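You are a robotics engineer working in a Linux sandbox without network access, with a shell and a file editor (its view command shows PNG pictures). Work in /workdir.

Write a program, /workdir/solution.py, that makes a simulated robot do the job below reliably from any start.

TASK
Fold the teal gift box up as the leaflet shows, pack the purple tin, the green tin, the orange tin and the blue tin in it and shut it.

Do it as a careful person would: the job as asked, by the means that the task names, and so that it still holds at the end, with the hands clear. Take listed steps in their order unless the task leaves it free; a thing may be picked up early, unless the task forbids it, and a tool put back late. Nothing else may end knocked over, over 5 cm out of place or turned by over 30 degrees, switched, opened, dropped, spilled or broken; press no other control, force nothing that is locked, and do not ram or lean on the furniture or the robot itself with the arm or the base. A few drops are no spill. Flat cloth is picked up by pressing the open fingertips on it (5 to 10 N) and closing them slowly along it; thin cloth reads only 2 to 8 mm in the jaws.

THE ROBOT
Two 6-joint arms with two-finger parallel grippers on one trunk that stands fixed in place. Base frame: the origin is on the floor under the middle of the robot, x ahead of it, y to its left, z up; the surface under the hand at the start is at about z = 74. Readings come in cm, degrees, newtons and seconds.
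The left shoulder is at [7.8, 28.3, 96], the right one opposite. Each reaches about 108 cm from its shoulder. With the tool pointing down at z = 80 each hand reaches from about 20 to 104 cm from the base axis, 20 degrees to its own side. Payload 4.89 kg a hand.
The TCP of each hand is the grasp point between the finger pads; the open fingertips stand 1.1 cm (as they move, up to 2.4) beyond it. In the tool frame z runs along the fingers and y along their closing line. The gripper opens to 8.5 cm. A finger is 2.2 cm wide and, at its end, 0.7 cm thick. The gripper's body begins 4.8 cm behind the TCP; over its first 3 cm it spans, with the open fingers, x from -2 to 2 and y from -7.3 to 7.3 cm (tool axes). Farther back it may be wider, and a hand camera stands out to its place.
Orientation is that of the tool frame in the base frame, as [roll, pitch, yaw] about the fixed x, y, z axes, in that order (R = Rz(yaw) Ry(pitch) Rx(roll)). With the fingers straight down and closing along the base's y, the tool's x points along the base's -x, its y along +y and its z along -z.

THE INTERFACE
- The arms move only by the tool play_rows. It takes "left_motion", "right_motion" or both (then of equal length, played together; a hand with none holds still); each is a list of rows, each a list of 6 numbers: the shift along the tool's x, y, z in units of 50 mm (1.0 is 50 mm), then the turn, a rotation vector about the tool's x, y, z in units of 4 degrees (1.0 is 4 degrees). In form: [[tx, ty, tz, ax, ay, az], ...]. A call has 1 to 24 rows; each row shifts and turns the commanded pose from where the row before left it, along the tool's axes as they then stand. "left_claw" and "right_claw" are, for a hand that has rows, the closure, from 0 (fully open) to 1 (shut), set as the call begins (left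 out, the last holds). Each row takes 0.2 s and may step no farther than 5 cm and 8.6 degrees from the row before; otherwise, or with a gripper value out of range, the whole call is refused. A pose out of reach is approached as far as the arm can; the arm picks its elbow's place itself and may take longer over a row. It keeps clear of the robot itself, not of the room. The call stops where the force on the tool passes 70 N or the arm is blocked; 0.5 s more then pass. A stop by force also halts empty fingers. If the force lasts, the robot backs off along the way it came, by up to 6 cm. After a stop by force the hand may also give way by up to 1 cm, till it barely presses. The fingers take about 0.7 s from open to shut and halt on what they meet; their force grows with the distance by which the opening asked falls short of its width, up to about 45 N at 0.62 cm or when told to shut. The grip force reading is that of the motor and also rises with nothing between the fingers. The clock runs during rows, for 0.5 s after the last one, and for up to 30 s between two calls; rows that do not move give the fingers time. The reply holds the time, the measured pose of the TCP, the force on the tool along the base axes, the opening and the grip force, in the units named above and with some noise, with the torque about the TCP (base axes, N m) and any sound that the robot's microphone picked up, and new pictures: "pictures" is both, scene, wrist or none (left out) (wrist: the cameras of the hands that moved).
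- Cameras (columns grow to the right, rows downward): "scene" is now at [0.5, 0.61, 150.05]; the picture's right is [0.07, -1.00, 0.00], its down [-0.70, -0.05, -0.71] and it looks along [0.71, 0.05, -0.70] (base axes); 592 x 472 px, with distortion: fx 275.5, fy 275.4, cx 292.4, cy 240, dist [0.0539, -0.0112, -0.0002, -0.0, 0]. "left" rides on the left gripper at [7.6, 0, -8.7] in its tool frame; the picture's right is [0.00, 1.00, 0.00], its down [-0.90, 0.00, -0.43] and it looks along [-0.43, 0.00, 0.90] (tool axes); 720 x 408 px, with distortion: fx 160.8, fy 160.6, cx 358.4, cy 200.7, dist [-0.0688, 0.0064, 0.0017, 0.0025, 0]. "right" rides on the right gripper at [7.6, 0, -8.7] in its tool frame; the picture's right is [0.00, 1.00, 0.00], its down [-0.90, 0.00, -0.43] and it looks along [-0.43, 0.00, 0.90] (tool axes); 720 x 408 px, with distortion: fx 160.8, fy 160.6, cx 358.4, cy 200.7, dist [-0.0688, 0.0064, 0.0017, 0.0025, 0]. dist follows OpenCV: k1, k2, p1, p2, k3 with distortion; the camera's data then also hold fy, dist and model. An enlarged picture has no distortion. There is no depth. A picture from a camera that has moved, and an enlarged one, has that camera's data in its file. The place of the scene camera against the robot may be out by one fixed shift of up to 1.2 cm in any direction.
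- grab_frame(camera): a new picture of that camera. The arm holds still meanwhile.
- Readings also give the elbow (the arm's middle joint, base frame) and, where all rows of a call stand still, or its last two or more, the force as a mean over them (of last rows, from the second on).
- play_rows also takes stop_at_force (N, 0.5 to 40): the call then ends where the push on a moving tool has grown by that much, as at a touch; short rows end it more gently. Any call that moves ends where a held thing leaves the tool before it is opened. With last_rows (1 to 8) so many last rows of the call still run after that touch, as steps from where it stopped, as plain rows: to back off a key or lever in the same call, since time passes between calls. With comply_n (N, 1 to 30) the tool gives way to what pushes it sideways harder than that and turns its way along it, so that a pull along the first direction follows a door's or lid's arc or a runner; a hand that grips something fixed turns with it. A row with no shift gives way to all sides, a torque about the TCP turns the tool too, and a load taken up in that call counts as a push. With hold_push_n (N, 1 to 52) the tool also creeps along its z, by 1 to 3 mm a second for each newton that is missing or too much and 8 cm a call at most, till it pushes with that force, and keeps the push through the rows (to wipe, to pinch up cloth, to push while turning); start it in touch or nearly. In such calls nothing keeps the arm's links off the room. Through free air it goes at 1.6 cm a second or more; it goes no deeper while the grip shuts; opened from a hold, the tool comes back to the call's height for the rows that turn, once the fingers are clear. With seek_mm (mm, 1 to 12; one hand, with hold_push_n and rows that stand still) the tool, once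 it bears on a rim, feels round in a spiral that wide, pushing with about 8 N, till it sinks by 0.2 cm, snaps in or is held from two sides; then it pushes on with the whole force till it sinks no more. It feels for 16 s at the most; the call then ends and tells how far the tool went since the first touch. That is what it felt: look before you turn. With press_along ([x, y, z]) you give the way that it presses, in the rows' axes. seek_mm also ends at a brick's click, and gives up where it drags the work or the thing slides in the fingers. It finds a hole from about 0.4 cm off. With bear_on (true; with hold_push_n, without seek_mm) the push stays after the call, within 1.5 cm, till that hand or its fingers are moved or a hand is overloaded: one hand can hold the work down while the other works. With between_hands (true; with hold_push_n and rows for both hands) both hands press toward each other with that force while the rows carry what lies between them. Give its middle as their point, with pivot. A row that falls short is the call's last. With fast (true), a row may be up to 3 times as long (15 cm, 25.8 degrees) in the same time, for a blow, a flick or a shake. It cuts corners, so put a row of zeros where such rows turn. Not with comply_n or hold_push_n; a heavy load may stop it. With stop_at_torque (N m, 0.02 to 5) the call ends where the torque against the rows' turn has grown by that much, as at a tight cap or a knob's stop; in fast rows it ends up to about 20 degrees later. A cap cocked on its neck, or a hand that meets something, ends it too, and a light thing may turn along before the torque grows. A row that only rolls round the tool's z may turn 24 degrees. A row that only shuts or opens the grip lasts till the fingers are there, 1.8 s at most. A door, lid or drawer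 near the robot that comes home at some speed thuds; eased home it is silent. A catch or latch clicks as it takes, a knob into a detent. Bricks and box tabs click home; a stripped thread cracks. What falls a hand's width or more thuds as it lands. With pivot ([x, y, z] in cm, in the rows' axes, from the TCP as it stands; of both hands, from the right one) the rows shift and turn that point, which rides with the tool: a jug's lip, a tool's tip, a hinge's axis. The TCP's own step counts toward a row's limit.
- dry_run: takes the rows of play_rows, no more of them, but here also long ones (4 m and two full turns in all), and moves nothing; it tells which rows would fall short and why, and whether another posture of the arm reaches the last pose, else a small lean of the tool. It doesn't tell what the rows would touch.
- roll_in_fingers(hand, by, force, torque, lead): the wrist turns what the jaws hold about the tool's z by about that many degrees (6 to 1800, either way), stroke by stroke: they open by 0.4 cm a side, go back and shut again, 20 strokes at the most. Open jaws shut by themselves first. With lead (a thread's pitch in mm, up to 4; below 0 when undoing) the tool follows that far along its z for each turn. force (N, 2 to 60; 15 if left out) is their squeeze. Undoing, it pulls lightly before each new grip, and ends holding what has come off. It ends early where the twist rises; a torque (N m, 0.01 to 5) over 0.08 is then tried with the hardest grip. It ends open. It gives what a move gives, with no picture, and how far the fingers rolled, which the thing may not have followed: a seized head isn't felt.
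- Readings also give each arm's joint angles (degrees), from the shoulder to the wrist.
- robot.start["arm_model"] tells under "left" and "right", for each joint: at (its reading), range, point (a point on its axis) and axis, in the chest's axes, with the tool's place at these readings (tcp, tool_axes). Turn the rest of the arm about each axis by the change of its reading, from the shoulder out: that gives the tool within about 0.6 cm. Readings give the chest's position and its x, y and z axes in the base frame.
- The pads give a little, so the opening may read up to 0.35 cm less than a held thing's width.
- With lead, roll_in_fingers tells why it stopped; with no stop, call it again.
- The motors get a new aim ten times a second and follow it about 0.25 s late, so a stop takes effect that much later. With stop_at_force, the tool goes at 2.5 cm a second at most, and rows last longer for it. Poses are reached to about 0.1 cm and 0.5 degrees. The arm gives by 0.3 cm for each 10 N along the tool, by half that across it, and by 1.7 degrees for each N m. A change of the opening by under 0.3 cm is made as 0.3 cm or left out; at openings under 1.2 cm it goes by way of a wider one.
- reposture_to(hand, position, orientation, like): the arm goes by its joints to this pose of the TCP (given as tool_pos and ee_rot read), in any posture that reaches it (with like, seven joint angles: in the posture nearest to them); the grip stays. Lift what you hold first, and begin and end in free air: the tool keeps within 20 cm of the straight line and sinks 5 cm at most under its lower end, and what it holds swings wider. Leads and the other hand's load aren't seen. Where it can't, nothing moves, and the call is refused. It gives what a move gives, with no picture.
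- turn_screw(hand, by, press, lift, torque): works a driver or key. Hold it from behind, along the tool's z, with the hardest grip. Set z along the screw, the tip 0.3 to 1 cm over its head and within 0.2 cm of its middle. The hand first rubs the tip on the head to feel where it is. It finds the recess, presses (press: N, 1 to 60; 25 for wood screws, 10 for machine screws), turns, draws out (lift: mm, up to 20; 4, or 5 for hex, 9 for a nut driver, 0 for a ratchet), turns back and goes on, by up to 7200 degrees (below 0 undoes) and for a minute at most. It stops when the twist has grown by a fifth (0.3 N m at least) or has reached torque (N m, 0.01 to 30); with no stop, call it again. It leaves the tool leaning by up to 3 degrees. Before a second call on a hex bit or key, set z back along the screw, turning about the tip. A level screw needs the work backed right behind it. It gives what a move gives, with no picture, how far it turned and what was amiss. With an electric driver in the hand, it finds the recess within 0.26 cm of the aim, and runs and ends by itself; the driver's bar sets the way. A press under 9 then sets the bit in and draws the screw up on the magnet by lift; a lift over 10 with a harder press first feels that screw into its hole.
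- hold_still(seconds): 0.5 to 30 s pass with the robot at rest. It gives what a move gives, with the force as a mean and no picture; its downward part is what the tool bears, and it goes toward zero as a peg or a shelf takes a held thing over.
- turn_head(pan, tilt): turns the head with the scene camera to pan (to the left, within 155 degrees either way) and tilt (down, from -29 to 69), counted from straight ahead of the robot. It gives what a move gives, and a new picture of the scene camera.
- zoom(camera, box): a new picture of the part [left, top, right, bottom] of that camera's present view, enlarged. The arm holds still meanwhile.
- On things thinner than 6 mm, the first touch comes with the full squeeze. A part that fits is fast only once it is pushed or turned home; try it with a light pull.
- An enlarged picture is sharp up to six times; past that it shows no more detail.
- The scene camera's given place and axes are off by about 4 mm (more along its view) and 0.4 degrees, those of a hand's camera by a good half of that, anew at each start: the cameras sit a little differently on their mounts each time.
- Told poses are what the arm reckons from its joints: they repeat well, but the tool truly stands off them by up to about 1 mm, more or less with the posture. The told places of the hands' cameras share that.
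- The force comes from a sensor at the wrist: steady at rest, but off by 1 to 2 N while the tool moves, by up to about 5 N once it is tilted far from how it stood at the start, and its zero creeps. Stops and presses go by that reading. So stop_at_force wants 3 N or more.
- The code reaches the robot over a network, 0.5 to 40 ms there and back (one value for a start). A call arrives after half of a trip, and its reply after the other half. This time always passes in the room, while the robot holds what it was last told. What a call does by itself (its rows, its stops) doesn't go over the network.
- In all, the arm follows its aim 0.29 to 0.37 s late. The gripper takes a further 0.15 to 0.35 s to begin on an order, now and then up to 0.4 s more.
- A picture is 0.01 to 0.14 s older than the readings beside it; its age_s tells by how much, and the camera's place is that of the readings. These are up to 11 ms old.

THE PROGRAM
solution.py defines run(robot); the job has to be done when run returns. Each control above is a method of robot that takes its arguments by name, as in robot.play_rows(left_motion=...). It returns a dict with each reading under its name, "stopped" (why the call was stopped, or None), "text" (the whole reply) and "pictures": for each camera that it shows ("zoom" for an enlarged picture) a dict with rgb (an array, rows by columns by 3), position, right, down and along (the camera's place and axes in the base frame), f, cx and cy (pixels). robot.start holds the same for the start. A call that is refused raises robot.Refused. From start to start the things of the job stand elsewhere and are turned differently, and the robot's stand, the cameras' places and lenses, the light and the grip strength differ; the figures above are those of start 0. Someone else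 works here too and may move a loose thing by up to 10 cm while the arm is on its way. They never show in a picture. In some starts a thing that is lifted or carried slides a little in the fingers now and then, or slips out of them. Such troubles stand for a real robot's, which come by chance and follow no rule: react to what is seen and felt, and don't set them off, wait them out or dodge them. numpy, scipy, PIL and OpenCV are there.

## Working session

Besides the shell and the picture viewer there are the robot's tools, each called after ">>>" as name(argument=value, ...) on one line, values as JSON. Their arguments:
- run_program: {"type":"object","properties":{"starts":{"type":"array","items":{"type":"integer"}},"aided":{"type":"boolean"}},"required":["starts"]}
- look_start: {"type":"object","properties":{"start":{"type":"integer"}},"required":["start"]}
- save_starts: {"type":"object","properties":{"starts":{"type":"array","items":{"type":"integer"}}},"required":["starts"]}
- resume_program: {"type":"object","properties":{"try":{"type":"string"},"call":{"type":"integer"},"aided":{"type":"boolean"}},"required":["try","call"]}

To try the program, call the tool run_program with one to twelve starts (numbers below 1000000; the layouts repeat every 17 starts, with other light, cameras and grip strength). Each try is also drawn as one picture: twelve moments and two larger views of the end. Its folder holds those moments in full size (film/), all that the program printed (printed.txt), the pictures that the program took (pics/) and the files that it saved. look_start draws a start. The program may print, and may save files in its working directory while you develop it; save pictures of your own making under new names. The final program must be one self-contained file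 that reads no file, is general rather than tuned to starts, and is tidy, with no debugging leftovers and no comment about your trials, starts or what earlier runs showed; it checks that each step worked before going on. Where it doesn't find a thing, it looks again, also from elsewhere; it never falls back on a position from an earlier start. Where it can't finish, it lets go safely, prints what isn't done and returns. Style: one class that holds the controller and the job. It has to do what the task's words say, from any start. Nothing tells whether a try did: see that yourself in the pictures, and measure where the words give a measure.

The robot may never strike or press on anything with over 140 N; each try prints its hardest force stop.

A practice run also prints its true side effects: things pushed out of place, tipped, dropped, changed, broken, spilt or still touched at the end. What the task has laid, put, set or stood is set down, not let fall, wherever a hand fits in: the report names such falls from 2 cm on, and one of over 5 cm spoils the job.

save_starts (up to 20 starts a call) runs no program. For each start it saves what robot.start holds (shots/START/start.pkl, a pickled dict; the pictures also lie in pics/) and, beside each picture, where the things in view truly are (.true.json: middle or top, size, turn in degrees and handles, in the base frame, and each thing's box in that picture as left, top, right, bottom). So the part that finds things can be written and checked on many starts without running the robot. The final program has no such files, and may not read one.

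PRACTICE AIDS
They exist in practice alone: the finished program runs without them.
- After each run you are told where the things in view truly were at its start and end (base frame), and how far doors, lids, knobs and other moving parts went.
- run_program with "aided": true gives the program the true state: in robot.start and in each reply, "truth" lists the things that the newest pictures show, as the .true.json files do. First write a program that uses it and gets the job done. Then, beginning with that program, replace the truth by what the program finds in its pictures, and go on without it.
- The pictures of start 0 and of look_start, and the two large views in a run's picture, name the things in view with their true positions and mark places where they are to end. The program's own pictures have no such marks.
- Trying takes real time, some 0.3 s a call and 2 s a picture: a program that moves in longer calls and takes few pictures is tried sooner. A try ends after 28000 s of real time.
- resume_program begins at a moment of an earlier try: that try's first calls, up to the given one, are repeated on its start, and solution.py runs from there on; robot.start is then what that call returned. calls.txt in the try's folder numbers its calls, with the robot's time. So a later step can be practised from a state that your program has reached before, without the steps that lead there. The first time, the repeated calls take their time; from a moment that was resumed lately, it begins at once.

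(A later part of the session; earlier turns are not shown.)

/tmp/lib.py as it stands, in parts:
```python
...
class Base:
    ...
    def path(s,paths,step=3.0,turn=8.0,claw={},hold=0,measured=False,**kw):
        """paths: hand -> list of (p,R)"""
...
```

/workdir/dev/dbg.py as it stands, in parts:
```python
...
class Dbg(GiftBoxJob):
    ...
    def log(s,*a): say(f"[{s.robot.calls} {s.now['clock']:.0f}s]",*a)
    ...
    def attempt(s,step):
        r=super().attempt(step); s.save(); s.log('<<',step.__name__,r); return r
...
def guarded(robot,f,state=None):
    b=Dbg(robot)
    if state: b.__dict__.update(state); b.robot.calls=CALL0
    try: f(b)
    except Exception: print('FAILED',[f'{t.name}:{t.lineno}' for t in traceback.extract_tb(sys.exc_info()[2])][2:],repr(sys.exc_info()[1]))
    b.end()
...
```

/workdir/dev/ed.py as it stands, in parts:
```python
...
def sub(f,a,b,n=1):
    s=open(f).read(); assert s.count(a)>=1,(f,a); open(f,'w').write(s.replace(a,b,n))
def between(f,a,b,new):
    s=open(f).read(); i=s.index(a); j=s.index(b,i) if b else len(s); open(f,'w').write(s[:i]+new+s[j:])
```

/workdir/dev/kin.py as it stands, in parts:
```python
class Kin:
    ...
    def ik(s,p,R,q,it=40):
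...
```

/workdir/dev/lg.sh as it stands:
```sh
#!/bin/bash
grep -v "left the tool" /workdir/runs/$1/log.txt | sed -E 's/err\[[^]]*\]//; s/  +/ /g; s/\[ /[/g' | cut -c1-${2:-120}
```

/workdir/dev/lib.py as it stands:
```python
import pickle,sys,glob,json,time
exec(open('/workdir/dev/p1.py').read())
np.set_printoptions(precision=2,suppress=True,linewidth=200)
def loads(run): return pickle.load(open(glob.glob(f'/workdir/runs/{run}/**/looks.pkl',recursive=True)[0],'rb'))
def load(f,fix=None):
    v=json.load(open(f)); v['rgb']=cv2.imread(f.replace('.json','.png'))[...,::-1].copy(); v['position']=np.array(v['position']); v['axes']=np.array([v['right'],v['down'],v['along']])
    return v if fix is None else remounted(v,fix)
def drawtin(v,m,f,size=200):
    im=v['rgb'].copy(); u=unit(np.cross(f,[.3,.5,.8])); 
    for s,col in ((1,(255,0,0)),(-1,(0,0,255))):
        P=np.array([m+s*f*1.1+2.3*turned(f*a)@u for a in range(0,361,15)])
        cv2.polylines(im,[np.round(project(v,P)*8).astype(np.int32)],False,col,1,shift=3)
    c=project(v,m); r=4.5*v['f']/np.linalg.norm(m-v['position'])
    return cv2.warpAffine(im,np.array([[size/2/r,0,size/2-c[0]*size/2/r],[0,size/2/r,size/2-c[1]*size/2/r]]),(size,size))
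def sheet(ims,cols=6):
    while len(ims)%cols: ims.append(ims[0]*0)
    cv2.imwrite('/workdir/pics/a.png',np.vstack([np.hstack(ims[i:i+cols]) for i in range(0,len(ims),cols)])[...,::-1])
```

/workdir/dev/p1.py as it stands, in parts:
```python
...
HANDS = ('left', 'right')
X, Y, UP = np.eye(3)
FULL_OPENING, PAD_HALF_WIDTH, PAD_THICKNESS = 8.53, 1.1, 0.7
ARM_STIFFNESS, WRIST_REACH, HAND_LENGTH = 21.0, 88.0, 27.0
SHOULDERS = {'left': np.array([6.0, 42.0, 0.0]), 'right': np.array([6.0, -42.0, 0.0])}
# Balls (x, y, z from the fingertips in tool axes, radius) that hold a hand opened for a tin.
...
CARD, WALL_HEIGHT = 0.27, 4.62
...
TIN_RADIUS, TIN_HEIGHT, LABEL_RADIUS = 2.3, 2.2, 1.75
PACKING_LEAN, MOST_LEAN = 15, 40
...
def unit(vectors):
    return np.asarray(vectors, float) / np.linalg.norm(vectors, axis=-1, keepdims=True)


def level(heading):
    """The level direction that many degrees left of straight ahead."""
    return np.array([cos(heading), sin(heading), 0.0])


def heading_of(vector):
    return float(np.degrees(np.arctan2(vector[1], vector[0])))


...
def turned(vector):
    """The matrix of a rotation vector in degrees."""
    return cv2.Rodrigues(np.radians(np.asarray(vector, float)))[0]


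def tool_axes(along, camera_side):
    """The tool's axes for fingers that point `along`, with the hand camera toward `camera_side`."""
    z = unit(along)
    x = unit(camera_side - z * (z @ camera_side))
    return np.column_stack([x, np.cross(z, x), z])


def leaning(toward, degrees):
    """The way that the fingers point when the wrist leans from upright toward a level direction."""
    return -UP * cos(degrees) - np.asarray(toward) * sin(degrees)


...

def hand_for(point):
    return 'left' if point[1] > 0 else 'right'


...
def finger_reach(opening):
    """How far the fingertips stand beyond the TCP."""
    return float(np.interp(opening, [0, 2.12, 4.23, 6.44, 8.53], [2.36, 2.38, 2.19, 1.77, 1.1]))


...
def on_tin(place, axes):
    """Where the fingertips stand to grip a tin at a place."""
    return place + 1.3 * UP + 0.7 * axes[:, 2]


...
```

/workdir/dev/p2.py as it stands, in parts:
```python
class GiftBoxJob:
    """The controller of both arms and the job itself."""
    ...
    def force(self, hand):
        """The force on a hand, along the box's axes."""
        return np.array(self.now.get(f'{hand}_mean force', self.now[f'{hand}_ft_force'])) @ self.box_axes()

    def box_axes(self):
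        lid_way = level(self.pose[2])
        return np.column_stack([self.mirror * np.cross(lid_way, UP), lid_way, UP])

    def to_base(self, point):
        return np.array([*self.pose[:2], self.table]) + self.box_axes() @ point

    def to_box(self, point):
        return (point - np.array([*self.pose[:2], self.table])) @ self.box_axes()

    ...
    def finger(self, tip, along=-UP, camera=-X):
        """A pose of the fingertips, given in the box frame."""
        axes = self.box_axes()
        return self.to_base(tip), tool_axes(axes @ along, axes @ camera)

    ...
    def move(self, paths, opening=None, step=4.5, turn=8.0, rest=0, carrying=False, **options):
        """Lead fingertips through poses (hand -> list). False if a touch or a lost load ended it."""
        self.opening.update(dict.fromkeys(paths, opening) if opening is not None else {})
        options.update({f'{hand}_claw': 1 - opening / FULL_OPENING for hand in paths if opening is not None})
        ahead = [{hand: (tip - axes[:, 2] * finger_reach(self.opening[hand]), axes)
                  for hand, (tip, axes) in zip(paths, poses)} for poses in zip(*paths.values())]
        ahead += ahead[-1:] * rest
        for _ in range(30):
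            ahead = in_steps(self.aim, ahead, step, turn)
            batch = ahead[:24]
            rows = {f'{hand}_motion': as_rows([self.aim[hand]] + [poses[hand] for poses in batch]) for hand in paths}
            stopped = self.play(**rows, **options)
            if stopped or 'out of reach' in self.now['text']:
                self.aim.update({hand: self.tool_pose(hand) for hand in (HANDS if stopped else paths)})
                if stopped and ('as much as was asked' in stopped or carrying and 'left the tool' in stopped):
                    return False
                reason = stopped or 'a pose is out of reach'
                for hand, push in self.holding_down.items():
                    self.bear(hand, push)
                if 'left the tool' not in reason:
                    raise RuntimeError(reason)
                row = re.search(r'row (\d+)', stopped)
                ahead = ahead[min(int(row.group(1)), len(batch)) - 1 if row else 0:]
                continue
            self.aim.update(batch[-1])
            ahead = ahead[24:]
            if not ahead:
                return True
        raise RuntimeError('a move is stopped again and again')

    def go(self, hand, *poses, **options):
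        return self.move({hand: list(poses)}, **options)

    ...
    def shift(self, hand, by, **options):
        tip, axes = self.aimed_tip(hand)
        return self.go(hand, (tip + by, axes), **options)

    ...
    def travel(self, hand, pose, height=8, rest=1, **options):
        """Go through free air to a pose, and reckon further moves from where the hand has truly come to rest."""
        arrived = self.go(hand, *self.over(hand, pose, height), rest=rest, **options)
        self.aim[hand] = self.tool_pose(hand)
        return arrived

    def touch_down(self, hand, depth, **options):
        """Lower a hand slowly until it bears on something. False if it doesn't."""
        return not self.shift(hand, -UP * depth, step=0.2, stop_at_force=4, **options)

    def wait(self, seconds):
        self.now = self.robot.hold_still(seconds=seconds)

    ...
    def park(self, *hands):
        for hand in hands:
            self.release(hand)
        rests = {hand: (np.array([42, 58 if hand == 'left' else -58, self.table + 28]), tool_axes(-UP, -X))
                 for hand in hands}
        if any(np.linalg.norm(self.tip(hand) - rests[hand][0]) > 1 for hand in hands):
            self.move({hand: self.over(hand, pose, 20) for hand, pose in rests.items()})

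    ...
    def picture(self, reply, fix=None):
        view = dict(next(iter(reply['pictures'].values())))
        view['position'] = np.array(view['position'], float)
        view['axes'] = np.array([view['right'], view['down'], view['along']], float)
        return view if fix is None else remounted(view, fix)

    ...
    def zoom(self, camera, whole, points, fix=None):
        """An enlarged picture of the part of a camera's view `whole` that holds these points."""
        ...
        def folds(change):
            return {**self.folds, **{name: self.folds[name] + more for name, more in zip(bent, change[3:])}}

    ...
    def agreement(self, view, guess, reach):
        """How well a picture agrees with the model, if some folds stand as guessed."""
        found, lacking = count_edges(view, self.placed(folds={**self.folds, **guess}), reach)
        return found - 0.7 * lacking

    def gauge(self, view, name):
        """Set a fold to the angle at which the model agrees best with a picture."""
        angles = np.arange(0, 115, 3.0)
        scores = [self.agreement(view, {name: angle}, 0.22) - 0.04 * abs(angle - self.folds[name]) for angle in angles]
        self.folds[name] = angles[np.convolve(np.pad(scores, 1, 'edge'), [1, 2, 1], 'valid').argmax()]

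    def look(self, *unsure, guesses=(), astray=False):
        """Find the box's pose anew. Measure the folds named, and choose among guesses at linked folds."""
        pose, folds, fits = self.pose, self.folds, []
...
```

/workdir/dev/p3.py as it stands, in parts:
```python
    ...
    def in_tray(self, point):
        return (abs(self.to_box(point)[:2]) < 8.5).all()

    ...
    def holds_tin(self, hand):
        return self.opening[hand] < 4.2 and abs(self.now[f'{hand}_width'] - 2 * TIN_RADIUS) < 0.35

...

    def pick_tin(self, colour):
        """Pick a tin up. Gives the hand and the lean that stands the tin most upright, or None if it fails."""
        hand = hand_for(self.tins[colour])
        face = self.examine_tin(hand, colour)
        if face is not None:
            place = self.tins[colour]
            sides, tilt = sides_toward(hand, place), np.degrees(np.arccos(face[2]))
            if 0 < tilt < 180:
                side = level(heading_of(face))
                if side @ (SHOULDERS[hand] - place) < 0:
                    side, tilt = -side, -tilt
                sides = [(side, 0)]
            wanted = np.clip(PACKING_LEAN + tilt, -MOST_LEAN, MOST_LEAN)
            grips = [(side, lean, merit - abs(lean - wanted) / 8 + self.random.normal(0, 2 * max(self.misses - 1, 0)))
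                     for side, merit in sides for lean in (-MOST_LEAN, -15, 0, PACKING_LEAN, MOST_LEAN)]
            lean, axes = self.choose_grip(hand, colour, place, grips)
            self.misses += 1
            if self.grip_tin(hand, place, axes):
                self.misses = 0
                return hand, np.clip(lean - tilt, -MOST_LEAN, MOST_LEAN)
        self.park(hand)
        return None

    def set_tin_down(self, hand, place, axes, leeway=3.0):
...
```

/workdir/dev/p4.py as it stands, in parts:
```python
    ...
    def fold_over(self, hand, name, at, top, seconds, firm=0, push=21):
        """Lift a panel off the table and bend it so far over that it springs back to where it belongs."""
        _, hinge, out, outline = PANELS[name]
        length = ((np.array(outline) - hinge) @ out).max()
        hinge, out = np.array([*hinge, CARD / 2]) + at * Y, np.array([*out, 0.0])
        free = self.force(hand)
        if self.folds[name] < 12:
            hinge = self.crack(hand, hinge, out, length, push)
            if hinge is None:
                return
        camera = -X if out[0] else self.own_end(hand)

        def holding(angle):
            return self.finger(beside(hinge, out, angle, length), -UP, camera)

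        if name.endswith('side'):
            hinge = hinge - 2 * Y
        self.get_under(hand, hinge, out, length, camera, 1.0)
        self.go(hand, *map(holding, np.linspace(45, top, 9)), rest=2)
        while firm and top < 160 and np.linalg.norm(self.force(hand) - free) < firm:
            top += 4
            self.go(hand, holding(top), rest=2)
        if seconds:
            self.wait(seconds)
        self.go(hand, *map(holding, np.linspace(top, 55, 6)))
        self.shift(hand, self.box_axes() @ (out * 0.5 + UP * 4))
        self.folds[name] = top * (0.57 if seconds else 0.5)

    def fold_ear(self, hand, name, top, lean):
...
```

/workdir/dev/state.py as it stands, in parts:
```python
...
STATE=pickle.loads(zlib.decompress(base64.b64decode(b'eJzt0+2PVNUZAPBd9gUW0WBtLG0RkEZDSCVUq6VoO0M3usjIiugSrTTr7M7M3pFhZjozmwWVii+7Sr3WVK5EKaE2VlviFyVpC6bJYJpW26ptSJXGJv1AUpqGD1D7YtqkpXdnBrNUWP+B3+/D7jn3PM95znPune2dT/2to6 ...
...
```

```bash
cd /workdir/dev; ./lg.sh 070_start29 250 | grep -v "tip\|heard" | sed -n '/fold_tray/,$p' | head -16; cat rdrop.py
```

```text
[165 339s] << fold_tray True
[172 356s] look [76.19 -7.27 86.45] s0.84 
[178 373s] look [76.25 -7.26 86.49] s0.89 nBe84/86
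 ['left hand out of reach, approached as far as the arm can: row 10 (row 10: joint 3 at its end (1 is at the shoulder); short by 2.1 cm and 1.0 degrees)']
 ['left hand out of reach, approached as far as the arm can: row 1 (row 1: joint 3 at its end (1 is at the shoulder); short by 0.9 cm and 0.0 degrees)']
[182 382s] TROUBLE ['fold_back_ears:1278', 'fold_until:1188', 'stand_by:674', 'travel:632', '_dropgo:1586', 'go:610', 'move:1513', 'move:599'] RuntimeError('a pose is out of reach')
 ['left hand out of reach, approached as far as the arm can: row 1 (row 1: joint 3 at its end (1 is at the shoulder); short by 2.1 cm and 0.0 degrees)']
 ['left hand out of reach, approached as far as the arm can: row 1 (row 1: joint 3 at its end (1 is at the shoulder); short by 2.1 cm and 0.0 degrees)']
[189 389s] look [76.26 -7.35 86.43] s0.76 
 ['left hand out of reach, approached as far as the arm can: row 1 (row 1: joint 3 at its end (1 is at the shoulder); short by 2.2 cm and 0.0 degrees)']
[190 390s] TROUBLE ['fold_back_ears:1274', 'bring_to_work:1081', 'park:682', 'move:1513', 'move:599'] RuntimeError('a pose is out of reach')
 ['left hand out of reach, approached as far as the arm can: row 1 (row 1: joint 3 at its end (1 is at the shoulder); short by 2.1 cm and 0.0 degrees)']
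 ['left hand out of reach, approached as far as the arm can: row 1 (row 1: joint 3 at its end (1 is at the shoulder); short by 1.8 cm and 0.0 degrees)']
[194 392s] look [76.27 -7.36 86.47] s0.74 
 ['left hand out of reach, approached as far as the arm can: row 1 (row 1: joint 3 at its end (1 is at the shoulder); short by 1.2 cm and 0.0 degrees)']
[195 393s] TROUBLE ['fold_back_ears:1274', 'bring_to_work:1081', 'park:682', 'move:1513', 'move:599'] RuntimeError('a pose is out of reach')
RS=np.random.default_rng(SEED); DROPS={c:0 for c in TIN_HUES}
_go=GiftBoxJob.go
def _dropgo(s,hand,*poses,**k):
    f=sys._getframe(1)
    global RS
    if f.f_code.co_name=='pack_tin' and DROPS[f.f_locals['colour']]<NDROP:
        c=f.f_locals['colour']; DROPS[c]+=1; RS=np.random.default_rng(int(abs(s.pose[2]*1e4))+SEED+s.robot.calls)
        P=in_steps({hand:s.aimed_tip(hand)},[{hand:p} for p in poses],.7,8); P=[p[hand] for p in P]
        near=[i for i,p in enumerate(P) if abs(s.to_box(p[0])[0])<11 and -12<s.to_box(p[0])[1]<31 and i>8]
        i=RS.choice(near or [len(P)-1]); s.move({hand:P[:i+1:4]+[P[i]]},step=3)
        tip,a=P[i]; s.move({hand:[(tip+.6*UP,turned(a[:,1]*RS.uniform(-55,15))@a)]})
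        s.shift(hand,0,opening=5.2,rest=6); s.shift(hand,5*UP); s.park(hand); s.robot.grab_frame(camera='scene')
        t=s.robot.truth.get(c+' tin'); s.log('DROP',c,'from',s.to_box(tip),'to',t and s.to_box(np.array(t['centre'])),c+' tin' in s.robot.fresh)
        s.robot.zoom(camera='scene',box=[220,200,380,330]); return False
    return _go(s,hand,*poses,**k)
Dbg.go=_dropgo
def run(robot):
    def f(b):
        b.run()
    guarded(robot,f)
```

```bash
cd /workdir/dev
python3 - <<'E'
import pickle,numpy as np
np.set_printoptions(precision=2,suppress=True)
for n in (0,5,16):
    s=pickle.load(open(f'/workdir/shots/{n}/start.pkl','rb'))
    print(n,s['chest position'] if 'chest position' in s else [k for k in s if 'chest' in k])
s=pickle.load(open('/workdir/shots/0/start.pkl','rb'))
for h in ('left','right'):
    m=s['arm_model'][h]; print(h)
    if isinstance(m,dict):
        for k,v in m.items(): print(k,v)
E
cat kin.py
```

```text
0 [0.01, 0.0, 96.0]
5 [0.0, -0.0, 95.99]
16 [0.0, 0.01, 96.0]
left
at [-7.57, 10.49, 0.0, 92.7, 103.17, 90.07, -7.47]
range [[-170.0, 170.0], [-95.0, 112.0], [0.0, 0.0], [2.0, 164.0], [-66.0, 273.0], [-170.0, 170.0], [-175.0, 175.0]]
point [[6.0, 42.0, 0.0], [7.82, 28.32, 0.0], [7.82, 28.32, 0.0], [13.76, 42.33, 41.79], [51.6, 47.35, 32.84], [53.27, 34.76, 32.84], [63.18, 36.09, 22.84]]
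axis [[0.0, 0.0, -1.0], [-0.1317, 0.9913, 0.0], [0.0, 0.0, 0.0], [-0.1317, 0.9913, 0.0], [0.1317, -0.9913, 0.0], [0.9913, 0.1317, -0.0004], [0.0006, -0.0011, 1.0]]
slides [False, False, False, False, False, False, False]
tcp [63.17, 36.11, 8.63]
tool_axes [[-1.0, -0.0017, 0.0006], [-0.0017, 1.0, 0.0011], [-0.0006, 0.0011, -1.0]]
right
at [16.53, 8.77, 0.0, 95.85, 104.65, 90.01, 16.56]
range [[-170.0, 170.0], [-95.0, 112.0], [0.0, 0.0], [2.0, 164.0], [-66.0, 273.0], [-170.0, 170.0], [-175.0, 175.0]]
point [[6.0, -42.0, 0.0], [2.07, -28.77, 0.0], [2.07, -28.77, 0.0], [12.02, -39.48, 42.0], [48.38, -28.69, 32.1], [44.76, -16.52, 32.1], [54.35, -13.67, 22.11]]
axis [[0.0, 0.0, 1.0], [-0.2846, 0.9587, 0.0], [0.0, 0.0, 0.0], [-0.2846, 0.9587, 0.0], [0.2846, -0.9587, 0.0], [-0.9587, -0.2846, -0.0004], [0.0004, -0.0001, -1.0]]
slides [False, False, False, False, False, False, False]
tcp [54.36, -13.67, 7.9]
tool_axes [[-1.0, 0.0004, -0.0004], [0.0004, 1.0, -0.0001], [0.0004, -0.0001, -1.0]]
class Kin:
    def __init__(s,model,chest):
        k=[0,1,3,4,5,6]
        s.at=np.array(model['at'])[k]; s.lim=np.array(model['range'])[k]
        s.pt=np.array(model['point'])[k]+chest; s.ax=np.array(model['axis'])[k]; s.ax/=np.linalg.norm(s.ax,axis=1)[:,None]
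        s.tcp=np.array(model['tcp'])+chest; s.R0=Rot.from_matrix(np.array(model['tool_axes']).T).as_matrix()
    def fk(s,q):
        R=np.eye(3);t=np.zeros(3);P=[];A=[]
        for i in range(6):
            p=R@s.pt[i]+t;a=R@s.ax[i];P.append(p);A.append(a)
            M=cv2.Rodrigues(a*np.radians(q[i]-s.at[i]))[0]
            R=M@R;t=M@(t-p)+p
        return R@s.tcp+t,R@s.R0,np.array(P),np.array(A)
    def ik(s,p,R,q,it=40):
        q=np.array(q,float)
        for _ in range(it):
            p1,R1,P,A=s.fk(q)
            e=np.r_[p-p1,20*cv2.Rodrigues(R@R1.T)[0].ravel()]
            n=np.linalg.norm(e)
            if n<0.02: break
            if n>15: e*=15/n
            J=np.vstack([np.cross(A,p1-P).T,20*A.T])
            q=q+np.degrees(J.T@np.linalg.solve(J@J.T+2*np.eye(6),e))
            q[2]=np.clip(q[2],*s.lim[2])
        return q,n
```

```bash
cd /workdir/dev; mkdir -p old/v3; cp p?.py dbg.py old/v3/; cat ed.py; cat > /tmp/e.py <<'E'
import sys; sys.path.insert(0,'/workdir/dev')
from ed import *
sub('p1.py',"ARM_STIFFNESS, WRIST_REACH, HAND_LENGTH = 21.0, 88.0, 27.0\nSHOULDERS = {'left': np.array([6.0, 42.0, 0.0]), 'right': np.array([6.0, -42.0, 0.0])}",
"ARM_STIFFNESS, EASY_REACH = 21.0, 88.0\nARM_LENGTH, WRIST_OFFSET, WRIST_LENGTH, HAND_LENGTH = 81.7, 13.3, 10.0, 26.6\nSHOULDERS = {'left': np.array([6.0, 42.0, 96.0]), 'right': np.array([6.0, -42.0, 96.0])}")
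sub('p1.py','''def hand_for(point):''','''def within_reach(hand, tip, axes):
    """A pose of the fingertips, with the wrist leaned toward the shoulder if the arm is else too short for it."""
    for _ in range(15):
        wrist = tip - HAND_LENGTH * axes[:, 2] - SHOULDERS[hand]
        away = level(heading_of(wrist))
        ahead, up = WRIST_LENGTH * unit([axes[:, 2] @ away, axes[2, 2]])
        out = np.sqrt(max((wrist @ away) ** 2 - WRIST_OFFSET ** 2, 0))
        if np.hypot(out + up, wrist[2] - ahead) < ARM_LENGTH - 0.4:
            break
        axes = turned(np.cross(away, UP)) @ axes
    return tip, axes


def hand_for(point):''')
for f in ('p3.py',):
    s=open(f).read().replace('WRIST_REACH','EASY_REACH'); open(f,'w').write(s)
sub('p2.py','''        ahead = [{hand: (tip - axes[:, 2] * finger_reach(self.opening[hand]), axes)
''','''        paths = {hand: [within_reach(hand, *pose) for pose in poses] for hand, poses in paths.items()}
        ahead = [{hand: (tip - axes[:, 2] * finger_reach(self.opening[hand]), axes)
''')
E
python3 /tmp/e.py; cat > t13.py <<'E'
exec(open('/workdir/dev/lib.py').read()); Rot=Rotation
exec(open('/workdir/dev/kin.py').read())
s=pickle.load(open('/workdir/shots/0/start.pkl','rb')); R=np.random.default_rng(1)
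for h in HANDS:
    K=Kin(s['arm_model'][h],np.array([0,0,96.])); out=[]
    for i in range(300):
        tip=np.array([R.uniform(80,105),R.uniform(-30,30),R.uniform(74,100)]); ax=tool_axes(leaning(level(R.uniform(0,360)),R.uniform(0,45)),-X)
        t,a=within_reach(h,tip,ax); d=np.degrees(np.arccos(np.clip(a[:,2]@ax[:,2],-1,1)))
        if .5<d<14:
            q,n=K.ik(t-2.36*a[:,2],a,K.at,300); out.append((d,n,q[2]))
    out=np.array(out); print(h,len(out),'max err',out[:,1].max(),'elbow range',out[:,2].min(),out[:,2].max(),np.sort(out[:,2])[:6])
E
python3 t13.py
```

```text
import re
def sub(f,a,b,n=1):
    s=open(f).read(); assert s.count(a)>=1,(f,a); open(f,'w').write(s.replace(a,b,n))
def between(f,a,b,new):
    s=open(f).read(); i=s.index(a); j=s.index(b,i) if b else len(s); open(f,'w').write(s[:i]+new+s[j:])
left 89 max err 111.49151604817443 elbow range 2.0 86.04094619832838 [2. 2. 2. 2. 2. 2.]
right 95 max err 77.54849573851143 elbow range 2.0 96.63816758419904 [2. 2. 2. 2. 2. 2.]
```

```bash
cd /workdir/dev; cat > t13.py <<'E'
exec(open('/workdir/dev/lib.py').read()); Rot=Rotation
exec(open('/workdir/dev/kin.py').read())
s=pickle.load(open('/workdir/shots/0/start.pkl','rb')); R=np.random.default_rng(1)
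for h in HANDS:
    K=Kin(s['arm_model'][h],np.array([0,0,96.])); out=[]
    for i in range(200):
        tip=np.array([R.uniform(80,105),R.uniform(-30,30),R.uniform(74,100)]); ax=tool_axes(leaning(level(R.uniform(0,360)),R.uniform(0,45)),-X)
        t,a=within_reach(h,tip,ax); d=np.degrees(np.arccos(np.clip(a[:,2]@ax[:,2],-1,1)))
        if .5<d<14:
            q=K.at; aw=level(heading_of(t-SHOULDERS[h]))
            for back in (25,10,5,2,1,0): q,n=K.ik(t-2.36*a[:,2]-back*aw,a,q,100)
            out.append((d,n,q[2],q[4]))
    out=np.array(out); print(h,len(out),'err',np.percentile(out[:,1],[50,80,90,100]),'elbow',np.percentile(out[:,2],[0,10,50,90,100]))
    print(out[out[:,1]>.1])
E
python3 t13.py
```

```text
left 56 err [ 0.02 27.9  41.18 88.35] elbow [ 2.    2.   12.11 16.78 83.77]
[[ 11.35  26.75   2.    49.05]
 [ 12.38  18.73   2.    55.17]
 [ 13.12  17.19   2.   119.1 ]
 [ 12.01  27.73   2.    50.52]
 [ 12.09  15.57   2.   122.31]
 [ 13.46  21.93   2.   117.33]
 [ 13.86  21.22   2.   109.76]
 [ 12.2   30.56   2.    51.52]
 [ 13.64  54.97   2.   111.57]
 [ 13.8   24.88   2.   112.69]
 [ 13.44  37.92   2.   117.21]
 [ 12.47  56.     2.   123.05]
 [ 13.93  86.24  83.77 118.18]
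 [ 13.58  28.72   2.   114.54]
 [ 12.03  43.11   2.    51.79]
 [ 12.41  25.85   2.    53.97]
 [ 12.62  17.7    2.    57.17]
 [ 13.77  88.35  68.33 119.64]
 [ 12.87  22.56   2.    60.06]
 [ 12.93  43.88   2.   115.48]
 [ 13.59  39.25   2.   110.91]
 [ 13.54  35.88  57.37  62.43]
 [ 13.97  27.9    2.   114.27]]
right 67 err [ 0.01 35.95 46.34 89.9 ] elbow [ 2.    2.   12.32 16.07 56.07]
[[ 12.99  45.99   2.   118.45]
 [ 12.73  46.87   2.   114.56]
 [ 13.57  38.55   2.   114.75]
 [ 13.55  40.2    2.    61.07]
 [ 11.11  20.03   2.   131.19]
 [ 12.35  20.17   2.   119.85]
 [ 13.89  89.9   56.07  60.51]
 [ 13.27  35.97  55.22  58.74]
 [ 12.85  14.83   2.    57.22]
 [ 12.18   6.5    2.   119.33]
 [ 13.52  80.16  16.1  115.05]
 [ 12.5   45.     2.   124.95]
 [ 13.74  23.45   2.   115.45]
 [ 13.58  27.63   2.    62.77]
 [ 12.98   3.59   2.    57.4 ]
 [ 13.56  21.46   2.    62.77]
 [ 10.78  31.22   2.   130.56]
 [ 13.58  18.69   2.   118.2 ]
 [ 13.45  84.84   2.    51.18]
 [ 13.46  68.8    2.   119.23]
 [ 13.77  27.4    2.   111.08]
 [ 11.98  41.59   2.    51.02]
 [ 11.7   30.47   2.   121.4 ]
 [ 12.45  46.95   2.   119.3 ]
 [ 13.68  37.61   2.   111.55]
 [ 12.94  35.84   2.    59.78]
 [ 13.95  30.37   2.   113.54]
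 [ 11.84  47.37   2.   125.68]]
```

```bash
cd /workdir/dev; cat > /tmp/e.py <<'E'
import sys; sys.path.insert(0,'/workdir/dev')
from ed import *
sub('p2.py','''        """Set a fold to the angle at which the model agrees best with a picture."""
        angles = np.arange(0, 115, 3.0)
        scores = [self.agreement(view, {name: angle}, 0.22) - 0.04 * abs(angle - self.folds[name]) for angle in angles]
''','''        """Set a fold to the angle at which the model agrees best with a picture.

        A far panel shows nearly the same outline flat and upright, so there what the hand has felt counts for more.
        """
        angles, trust = np.arange(0, 115, 3.0), 0.25 if name in ('far side', 'far wing') else 0.04
        scores = [self.agreement(view, {name: angle}, 0.22) - trust * abs(angle - self.folds[name]) for angle in angles]
''')
sub('p4.py','''        if seconds:
            self.wait(seconds)
        self.go(hand, *map(holding, np.linspace(top, 55, 6)))
        self.shift(hand, self.box_axes() @ (out * 0.5 + UP * 4))
        self.folds[name] = top * (0.57 if seconds else 0.5)
''','''        felt = np.linalg.norm(self.force(hand) - free) > 2
        self.folds[name] = top * (0.57 if seconds else 0.5) if felt else 15.0
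        if seconds:
            self.wait(seconds)
        self.go(hand, *map(holding, np.linspace(top, 55, 6)))
        self.shift(hand, self.box_axes() @ (out * 0.5 + UP * 4))
''')
sub('p3.py',"abs(self.now[f'{hand}_width'] - 2 * TIN_RADIUS) < 0.35","-0.35 < self.now[f'{hand}_width'] - 2 * TIN_RADIUS < 0.12")
sub('p3.py','''    def pick_tin(self, colour):''','''    def draw_from_walls(self, hand, place):
        """Drag a tin toward the middle of the tray under a fingertip, to make room for the fingers round it."""
        self.travel(hand, (place + (TIN_HEIGHT + 2.5) * UP, tool_axes(-UP, -X)), 9, opening=0)
        if self.touch_down(hand, 3.5):
            inward = unit((self.to_base((0, 0, 0)) - place) * (1, 1, 0))
            self.shift(hand, 3 * inward - 0.2 * UP, step=0.4, stop_at_force=12)

    def pick_tin(self, colour):''')
sub('p3.py','''                return hand, np.clip(lean - tilt, -MOST_LEAN, MOST_LEAN)
''','''                return hand, np.clip(lean - tilt, -MOST_LEAN, MOST_LEAN)
            if self.in_tray(place):
                self.draw_from_walls(hand, place)
''')
E
python3 /tmp/e.py
cat > rcorner.py <<'E'
SPOT={'purple':(5.3,-5.2,0),'green':(-5.4,-5.3,0),'orange':(4.6,-7.6,-45),'blue':(5.4,5.6,0)}
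_go=GiftBoxJob.go
def _dropgo(s,hand,*poses,**k):
    f=sys._getframe(1)
    if f.f_code.co_name=='pack_tin' and f.f_locals['colour'] in SPOT:
        c=f.f_locals['colour']; x,y,t=SPOT.pop(c); a=poses[-1][1]
        if t: a=s.finger((0,0,0),leaning(-Y,15),-Y)[1]
        tip=on_tin(s.to_base((x,y,CARD)),a)+(5.2 if t else 3.8)*UP
        s.move({hand:list(poses[:-1])+[(tip+UP,a),(tip,turned(a[:,1]*t)@a)]},step=3,rest=2)
        s.shift(hand,0,opening=5.2,rest=6); s.shift(hand,5*UP); s.park(hand); s.robot.grab_frame(camera='scene')
        t=s.robot.truth.get(c+' tin'); s.log('DROP',c,'from',s.to_box(tip),'to',t and s.to_box(np.array(t['centre'])),c+' tin' in s.robot.fresh)
        s.robot.zoom(camera='scene',box=[220,200,380,330]); return False
    return _go(s,hand,*poses,**k)
Dbg.go=_dropgo
def _dw(s,h,p):
    GiftBoxJob.draw_from_walls(s,h,p); s.log('drawn',s.to_box(p),'tip',s.to_box(s.tip(h)),'F',s.force(h))
Dbg.draw_from_walls=_dw
def run(robot):
    def f(b):
        b.attempt(b.pack_tins) and b.attempt(b.shut_lid)
    guarded(robot,f,STATE)
E
python3 st.py 070_start27 206; ./mk.sh p1.py p2.py p3.py p4.py dbg.py state.py rcorner.py
```

```text
(no output)
```

>>> resume_program(try="070_start27", call=206, aided=true)

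```text
start 27: the program ran to its end; ended at 1339 s after 564 calls; force stops 0; side effects: green tin was let fall 3 cm into its place; picture: runs/071_start27/film.png
truly, at the start (base frame, cm): teal gift box middle [74.5, -9.8, 74.1], turned 9.0 degrees; purple tin middle [76.1, -33.7, 75.1], turned -42.0 degrees; teal gift box inside top [74.5, -9.6, 74.3], turned 9.0 degrees; green tin middle [87.7, 28.7, 75.1], turned 72.0 degrees; orange tin middle [87.8, -34.6, 75.1], turned 175.0 degrees; blue tin middle [90.6, 18.8, 75.1], turned -74.0 degrees; teal gift box left front ear middle [66.0, -22.2, 74.1], turned to -0.0 degrees (shut 90.0, open 0.0); teal gift box inner wall middle [76.8, -25.4, 74.1], turned to 0.0 degrees (shut 90.0, open 0.0); teal gift box wall top middle [76.5, -22.9, 74.1], turned to 0.0 degrees (shut 90.0, open 0.0); teal gift box front wall middle [76.1, -20.5, 74.1], turned to -0.0 degrees (shut 90.0, open 0.0); teal gift box left side middle [64.3, -11.3, 74.1], turned to 0.0 degrees (shut 90.0, open 0.0); teal gift box right front ear middle [86.3, -19.2, 74.1], turned to -0.0 degrees (shut 90.0, open 0.0); teal gift box right side middle [84.7, -8.2, 74.1], turned to 0.0 degrees (shut 90.0, open 0.0); teal gift box left back ear middle [62.7, -0.7, 74.1], turned to 0.0 degrees (shut 90.0, open 0.0)
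truly, at the end (base frame, cm): teal gift box middle [71.9, -7.1, 74.1], turned 1.0 degrees; purple tin middle [75.1, -10.2, 75.4], turned -104.0 degrees; teal gift box inside top [71.9, -7.0, 74.3], turned 1.0 degrees; green tin middle [66.4, -12.2, 75.4], turned 122.0 degrees; orange tin middle [87.8, -34.6, 75.1], turned 175.0 degrees; blue tin middle [90.6, 18.8, 75.1], turned -74.0 degrees
truly, parts that move: teal gift box left front ear turns from 90 (shut) to 0 (open) degrees: -0 at the start, -12.9 to 160.9 on the way, 89.5 at the end; teal gift box inner wall turns from 90 (shut) to 0 (open) degrees: 0 at the start, 0 to 109.5 on the way, 89.2 at the end; teal gift box wall top turns from 90 (shut) to 0 (open) degrees: 0 at the start, 0 to 96.8 on the way, 89.8 at the end; teal gift box front wall turns from 90 (shut) to 0 (open) degrees: -0 at the start, -0.2 to 93.1 on the way, 89.3 at the end; teal gift box left side turns from 90 (shut) to 0 (open) degrees: 0 at the start, 0 to 140.5 on the way, 89.1 at the end; teal gift box right front ear turns from 90 (shut) to 0 (open) degrees: -0 at the start, -13.6 to 159.2 on the way, 89.5 at the end; teal gift box right side turns from 90 (shut) to 0 (open) degrees: 0 at the start, 0 to 140.9 on the way, 89.4 at the end; teal gift box left back ear turns from 90 (shut) to 0 (open) degrees: 0 at the start, -12.8 to 151.7 on the way, 87.1 at the end
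pack_tins: the tins can't all be packed
pack_tins: the tins can't all be packed
pack_tins: the tins can't all be packed
pack_tins: the tins can't all be packed
nS89 fS89 nFe90 fFe90 FW89 WT90 IW89 nBe87 fBe85 nW93 fW96 fl49 BW36
```

```bash
cd /workdir/dev; ./lg.sh 071_start27 150 | grep -v "heard" | head -40; ls ../runs/071_start27/pics | wc -l
```

```text
[209 479s] look [71.85 -7.20 90.69] s0.91 
[216 485s] examine purple (array([3.90, -26.63, 0.00]), array([0.00, 0.00, 1.00])) err [-0.04 -0.09 0.02]
[220 494s] pick purple [76.06 -33.79] ('right', np.float64(15.0)) 4.6
[225 505s] DROP purple from [5.43 -5.33 4.69] to [5.29 -5.06 1.38] True
[227 505s] look [71.83 -7.20 90.69] s0.91 
[233 512s] examine purple (array([5.38, -5.24, 0.27]), array([0.00, 0.00, 1.00])) err [0.07 -0.17 -0.01]
[238 528s] drawn [5.38 -5.24 0.27] tip [3.16 -3.17 2.48] F [0.77 -2.11 4.80]
[239 533s] pick purple [77.27 -12.37] None None
[240 533s] look [71.82 -7.19 90.62] s0.91 
[246 540s] examine purple (array([3.60, -3.51, 0.27]), array([0.00, 0.00, 1.00])) err [0.06 -0.15 -0.01]
[250 550s] pick purple [75.46 -10.65] ('right', np.float64(15.0)) 4.56
[257 564s] look [71.82 -7.19 90.63] s0.91 
[264 571s] examine green (array([16.08, 35.62, 0.00]), array([0.00, 0.00, 1.00])) err [-0.19 -0.10 0.02]
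[268 582s] pick green [87.51 28.60] ('left', np.float64(15.0)) 4.56
[274 598s] DROP green from [-5.27 -5.17 4.69] to [-5.47 -4.95 1.38] True
[276 598s] look [71.82 -7.32 91.11] s0.91 
[282 604s] examine green None err [0.48 -0.25 -0.01]
[283 610s] pick green [66.88 -12.45] None None
[284 610s] look [71.81 -7.32 91.10] s0.90 
[290 616s] examine green None err [0.42 -0.22 -0.01]
[291 622s] pick green [66.82 -12.42] None None
[292 622s] look [71.81 -7.33 91.11] s0.90 
[298 628s] examine green None err [0.41 -0.22 -0.01]
[299 634s] pick green [66.81 -12.42] None None
[300 634s] look [71.81 -7.32 91.11] s0.90 
[306 640s] examine green None err [0.41 -0.22 -0.01]
[307 646s] pick green [66.81 -12.42] None None
[308 646s] look [71.81 -7.32 91.09] s0.91 
[314 652s] examine green None err [0.41 -0.22 -0.01]
[315 658s] pick green [66.81 -12.42] None None
[316 658s] look [71.81 -7.32 91.10] s0.91 
[322 665s] examine green None err [0.41 -0.22 -0.01]
[323 670s] pick green [66.81 -12.42] None None
[324 670s] look [71.81 -7.33 91.11] s0.91 
[330 676s] examine green None err [0.41 -0.22 -0.01]
[331 682s] pick green [66.81 -12.42] None None
[332 682s] look [71.81 -7.32 91.11] s0.90 
[338 689s] examine green None err [0.41 -0.22 -0.01]
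[339 694s] pick green [66.81 -12.42] None None
[340 694s] look [71.81 -7.32 91.11] s0.90 
660
```

```bash
cd /workdir/dev; sed -n 276,283p ../runs/071_start27/calls.txt; ls ../runs/071_start27/pics | grep png | sed -n 1,60p | tr '\n' ' '; cat m.py
```

```text
276 597.8 s zoom
277 601.7 s play_rows
278 601.8 s grab_frame
279 601.8 s zoom
280 604.2 s play_rows
281 604.2 s grab_frame
282 604.3 s zoom
283 609.6 s play_rows
246_zoom.png 250_zoom.png 251_zoom.png 253_right.png 254_zoom.png 256_right.png 257_zoom.png 267_scene.png 268_zoom.png 269_zoom.png 271_right.png 272_zoom.png 274_right.png 275_zoom.png 283_zoom.png 285_right.png 286_zoom.png 288_right.png 289_zoom.png 301_zoom.png 302_zoom.png 304_left.png 305_zoom.png 307_left.png 308_zoom.png 319_scene.png 320_zoom.png 321_zoom.png 323_right.png 324_zoom.png 326_right.png 327_zoom.png 329_zoom.png 331_right.png 332_zoom.png 334_right.png 335_zoom.png 337_zoom.png 339_right.png 340_zoom.png 342_right.png 343_zoom.png 346_zoom.png 348_right.png 349_zoom.png 351_right.png 352_zoom.png 354_zoom.png 356_right.png 357_zoom.png 359_right.png 360_zoom.png 362_zoom.png 364_right.png 365_zoom.png 367_right.png 368_zoom.png 371_zoom.png 373_right.png 374_zoom.png #!/usr/bin/env python3
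"""montage: m.py out cols scale files..."""
import sys
from PIL import Image, ImageDraw
out,cols,sc=sys.argv[1],int(sys.argv[2]),float(sys.argv[3]); fs=sys.argv[4:]
ims=[Image.open(f).convert('RGB') for f in fs]
ims=[i.resize((int(i.width*sc),int(i.height*sc)),Image.LANCZOS) for i in ims]
w=max(i.width for i in ims);h=max(i.height for i in ims)
W=Image.new('RGB',(w*cols,h*((len(ims)+cols-1)//cols)))
for k,(i,f) in enumerate(zip(ims,fs)):
    W.paste(i,((k%cols)*w,(k//cols)*h)); ImageDraw.Draw(W).text(((k%cols)*w+3,(k//cols)*h+3),f.split('/')[-1],fill=(255,255,0))
W.save(out)
```

```bash
cd /workdir/runs/071_start27/pics; python3 /workdir/dev/m.py /workdir/pics/a.png 2 0.7 321_zoom.png 323_right.png 324_zoom.png 327_zoom.png
```

```text
(no output)
```

View /workdir/pics/a.png

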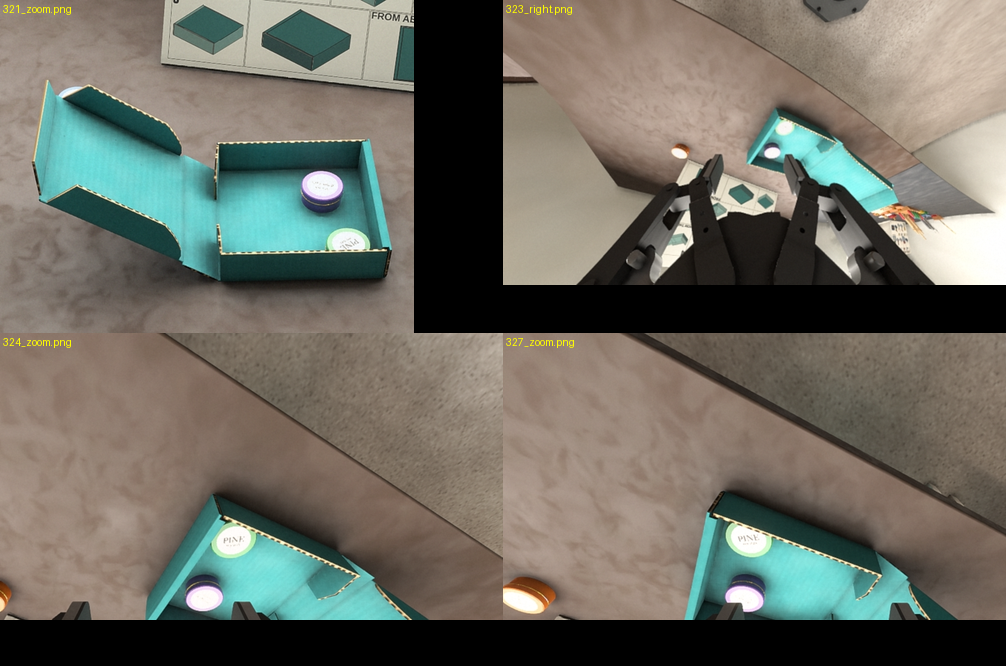

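```bash
cd /workdir/dev; cat > /tmp/e.py <<'E'
import sys; sys.path.insert(0,'/workdir/dev')
from ed import *
sub('p3.py','''            if self.in_tray(place):
                self.draw_from_walls(hand, place)
''','''        if self.in_tray(self.tins[colour]):
            self.draw_from_walls(hand, self.tins[colour])
''')
between('p3.py','''        """Drag a tin toward''','''    def pick_tin''','''        """Drag a tin toward the middle of the tray under a fingertip, into view and clear of the walls."""
        above = self.to_box(place) * (1, 1, 0) + 7.5 * UP
        self.travel(hand, self.finger(above), 9, opening=0)
        if self.touch_down(hand, 6):
            inward = -self.box_axes() @ unit(above * (1, 1, 0))
            self.shift(hand, 3 * inward - 0.2 * UP, step=0.4, stop_at_force=12)

''')
E
python3 /tmp/e.py; python3 st.py 070_start27 206;  sed -i "s/SPOT={'purple':(5.3,-5.2,0),/SPOT={/" rcorner.py; sed -i 's/b.attempt(b.pack_tins) and b.attempt(b.shut_lid)/b.pack_tins(); b.shut_lid()/' rcorner.py; ./mk.sh p1.py p2.py p3.py p4.py dbg.py state.py rcorner.py
```

```text
(no output)
```

>>> resume_program(try="070_start27", call=206, aided=true)

```text
start 27: the program ran to its end; ended at 1028 s after 262 calls; force stops 0; side effects: none; picture: runs/072_start27/film.png
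truly, at the start (base frame, cm): teal gift box middle [74.5, -9.8, 74.1], turned 9.0 degrees; purple tin middle [76.1, -33.7, 75.1], turned -42.0 degrees; teal gift box inside top [74.5, -9.6, 74.3], turned 9.0 degrees; green tin middle [87.7, 28.7, 75.1], turned 72.0 degrees; orange tin middle [87.8, -34.6, 75.1], turned 175.0 degrees; blue tin middle [90.6, 18.8, 75.1], turned -74.0 degrees; teal gift box left front ear middle [66.0, -22.2, 74.1], turned to -0.0 degrees (shut 90.0, open 0.0); teal gift box inner wall middle [76.8, -25.4, 74.1], turned to 0.0 degrees (shut 90.0, open 0.0); teal gift box wall top middle [76.5, -22.9, 74.1], turned to 0.0 degrees (shut 90.0, open 0.0); teal gift box front wall middle [76.1, -20.5, 74.1], turned to -0.0 degrees (shut 90.0, open 0.0); teal gift box left side middle [64.3, -11.3, 74.1], turned to 0.0 degrees (shut 90.0, open 0.0); teal gift box right front ear middle [86.3, -19.2, 74.1], turned to -0.0 degrees (shut 90.0, open 0.0); teal gift box right side middle [84.7, -8.2, 74.1], turned to 0.0 degrees (shut 90.0, open 0.0); teal gift box left back ear middle [62.7, -0.7, 74.1], turned to 0.0 degrees (shut 90.0, open 0.0)
truly, at the end (base frame, cm): teal gift box middle [71.0, -10.5, 74.1], turned 15.0 degrees; purple tin middle [73.5, -10.4, 75.4], turned -82.0 degrees; teal gift box inside top [70.9, -10.3, 74.3], turned 15.0 degrees; green tin middle [68.2, -14.6, 75.4], turned -164.0 degrees; orange tin middle [66.9, -8.2, 75.4], turned 79.0 degrees; blue tin middle [73.2, -5.8, 75.4], turned 3.0 degrees
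truly, parts that move: teal gift box left front ear turns from 90 (shut) to 0 (open) degrees: -0 at the start, -0 to 89.5 on the way, 89.5 at the end; teal gift box inner wall turns from 90 (shut) to 0 (open) degrees: 0 at the start, 0 to 89.5 on the way, 89.5 at the end; teal gift box wall top turns from 90 (shut) to 0 (open) degrees: 0 at the start, 0 to 89.8 on the way, 89.6 at the end; teal gift box front wall turns from 90 (shut) to 0 (open) degrees: -0 at the start, -0 to 89.3 on the way, 89.3 at the end; teal gift box left side turns from 90 (shut) to 0 (open) degrees: 0 at the start, 0 to 90.3 on the way, 89.4 at the end; teal gift box right front ear turns from 90 (shut) to 0 (open) degrees: -0 at the start, -0 to 89.6 on the way, 89.6 at the end; teal gift box right side turns from 90 (shut) to 0 (open) degrees: 0 at the start, 0 to 90.9 on the way, 90 at the end; teal gift box left back ear turns from 90 (shut) to 0 (open) degrees: 0 at the start, 0 to 87.1 on the way, 86.7 at the end
FAILED ['pack_tins:1387'] RuntimeError("the tins can't all be packed")
nS89 fS90 nFe90 fFe90 FW89 WT90 IW90 nBe87 fBe85 nW93 fW96 fl49 BW32
```

```bash
cd /workdir/dev; ./lg.sh 072_start27 150 | grep -v "heard" | head -60
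```

```text
[209 479s] look [71.84 -7.19 90.69] s0.91 
[216 485s] examine purple (array([3.92, -26.63, 0.00]), array([0.00, 0.00, 1.00])) err [-0.02 -0.08 0.02]
[220 494s] pick purple [76.08 -33.78] ('right', np.float64(15.0)) 4.6
[227 510s] look [71.85 -7.20 90.67] s0.91 
[234 518s] examine green (array([16.05, 35.59, 0.00]), array([0.00, 0.00, 1.00])) err [-0.22 -0.13 0.02]
[238 527s] pick green [87.48 28.57] ('left', np.float64(15.0)) 4.56
[244 543s] DROP green from [-5.27 -5.17 4.69] to [-5.20 -4.94 1.38] True
[246 543s] look [71.81 -7.46 91.18] s0.91 
[252 549s] examine green (array([-5.14, -4.85, 0.27]), array([0.00, 0.00, 1.00])) err [0.07 -0.22 -0.01]
[260 578s] drawn [-5.14 -4.85 0.27] tip [-3.00 -2.82 2.48] F [-1.74 -2.06 5.00]
[261 582s] pick green [66.77 -12.42] None None
[262 582s] look [72.88 -8.13 86.21] s0.90 
[268 589s] examine green (array([-3.90, -2.55, 0.27]), array([0.00, 0.00, 1.00])) err [0.02 -0.12 -0.01]
[272 599s] pick green [68.82 -10.42] ('right', np.float64(15.0)) 4.6
[279 614s] look [72.89 -8.14 86.17] s0.90 
[286 621s] examine orange (array([16.55, -25.53, 0.00]), array([0.00, 0.00, 1.00])) err [-0.10 -0.12 0.02]
[290 630s] pick orange [87.70 -34.72] ('right', np.float64(15.0)) 4.56
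[296 645s] DROP orange from [4.60 -7.42 6.09] to [5.91 -5.88 3.98] True
[298 645s] look [72.90 -7.91 86.63] s0.88 
[304 652s] examine orange (array([6.19, -6.19, 2.58]), array([0.02, 0.86, 0.50])) err [0.32 -0.06 -0.30]
[304 652s] grip [78.72 -14.46 76.60] -91 -40
[311 676s] drawn [6.19 -6.19 2.58] tip [4.07 -4.02 6.08] F [-0.18 -0.41 0.20]
[312 681s] pick orange [78.72 -14.46] None None
[313 681s] look [73.00 -8.18 87.62] s0.87 
[319 687s] examine orange (array([5.77, -5.72, 1.60]), array([-0.10, 0.99, 0.12])) err [0.12 -0.14 0.12]
[319 687s] grip [78.52 -14.14 75.62] -84 -40
[326 714s] drawn [5.77 -5.72 1.60] tip [3.67 -3.60 4.99] F [-0.42 0.38 6.30]
[327 718s] pick orange [78.52 -14.14] None None
[328 718s] look [72.13 -9.38 94.70] s0.87 
[334 725s] examine orange (array([5.01, -5.34, 1.64]), array([-0.09, 0.99, 0.12])) err [0.06 -0.09 0.16]
[334 725s] grip [77.56 -14.29 75.66] -85 -40
[339 743s] drawn [5.01 -5.34 1.64] tip [2.93 -3.11 4.98] F [0.32 0.27 7.20]
[340 748s] pick orange [77.56 -14.29] None None
[341 748s] look [72.12 -9.38 94.70] s0.87 
[347 754s] examine orange (array([4.75, -5.36, 1.57]), array([-0.07, 0.99, 0.10])) err [0.09 -0.13 0.09]
[347 754s] grip [77.29 -14.33 75.59] -86 0
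[352 772s] drawn [4.75 -5.36 1.57] tip [2.67 -3.07 5.02] F [0.02 0.30 7.60]
[353 776s] pick orange [77.29 -14.33] None None
[354 776s] look [72.11 -9.37 94.68] s0.87 
[360 783s] examine orange (array([5.56, -5.24, 1.53]), array([-0.14, 0.99, 0.06])) err [0.17 -0.04 0.05]
[367 809s] drawn [5.56 -5.24 1.53] tip [3.57 -3.04 5.00] F [0.68 0.95 7.50]
[368 814s] pick orange [78.07 -14.14] None None
[369 814s] look [71.49 -9.71 96.87] s0.86 
[375 820s] examine orange (array([5.74, -5.12, 1.58]), array([-0.15, 0.98, 0.11])) err [0.11 -0.11 0.10]
[375 820s] grip [77.81 -14.11 75.60] -81 -15
[382 846s] drawn [5.74 -5.12 1.58] tip [3.68 -3.08 5.04] F [1.34 0.24 8.00]
[383 851s] pick orange [77.81 -14.11] None None
[384 851s] look [71.24 -9.89 97.66] s0.86 
[390 858s] examine orange (array([5.80, -5.06, 1.51]), array([-0.18, 0.98, 0.11])) err [0.26 -0.13 0.03]
[397 884s] drawn [5.80 -5.06 1.51] tip [3.74 -3.10 5.13] F [-0.20 0.03 7.70]
[398 888s] pick orange [77.66 -14.13] None None
[399 888s] look [71.05 -10.04 98.59] s0.89 
[405 895s] examine orange (array([3.06, -4.84, 1.57]), array([-0.14, 0.99, 0.07])) err [0.10 -0.07 0.09]
[405 895s] grip [74.80 -14.37 75.59] -82 -15
[409 906s] pick orange [74.80 -14.37] ('right', np.float64(40.0)) 4.6
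[409 906s] grip [80.62 -32.91 74.02] -173 40.0
[416 923s] look [71.05 -10.04 98.61] s0.89 
[423 929s] examine orange (array([6.59, -24.60, 0.00]), array([0.00, 0.00, 1.00])) err [-0.05 -0.07 0.02]
[427 939s] pick orange [81.25 -33.37] ('right', np.float64(15.0)) 4.6
[434 954s] look [71.05 -10.04 98.60] s0.89 
```

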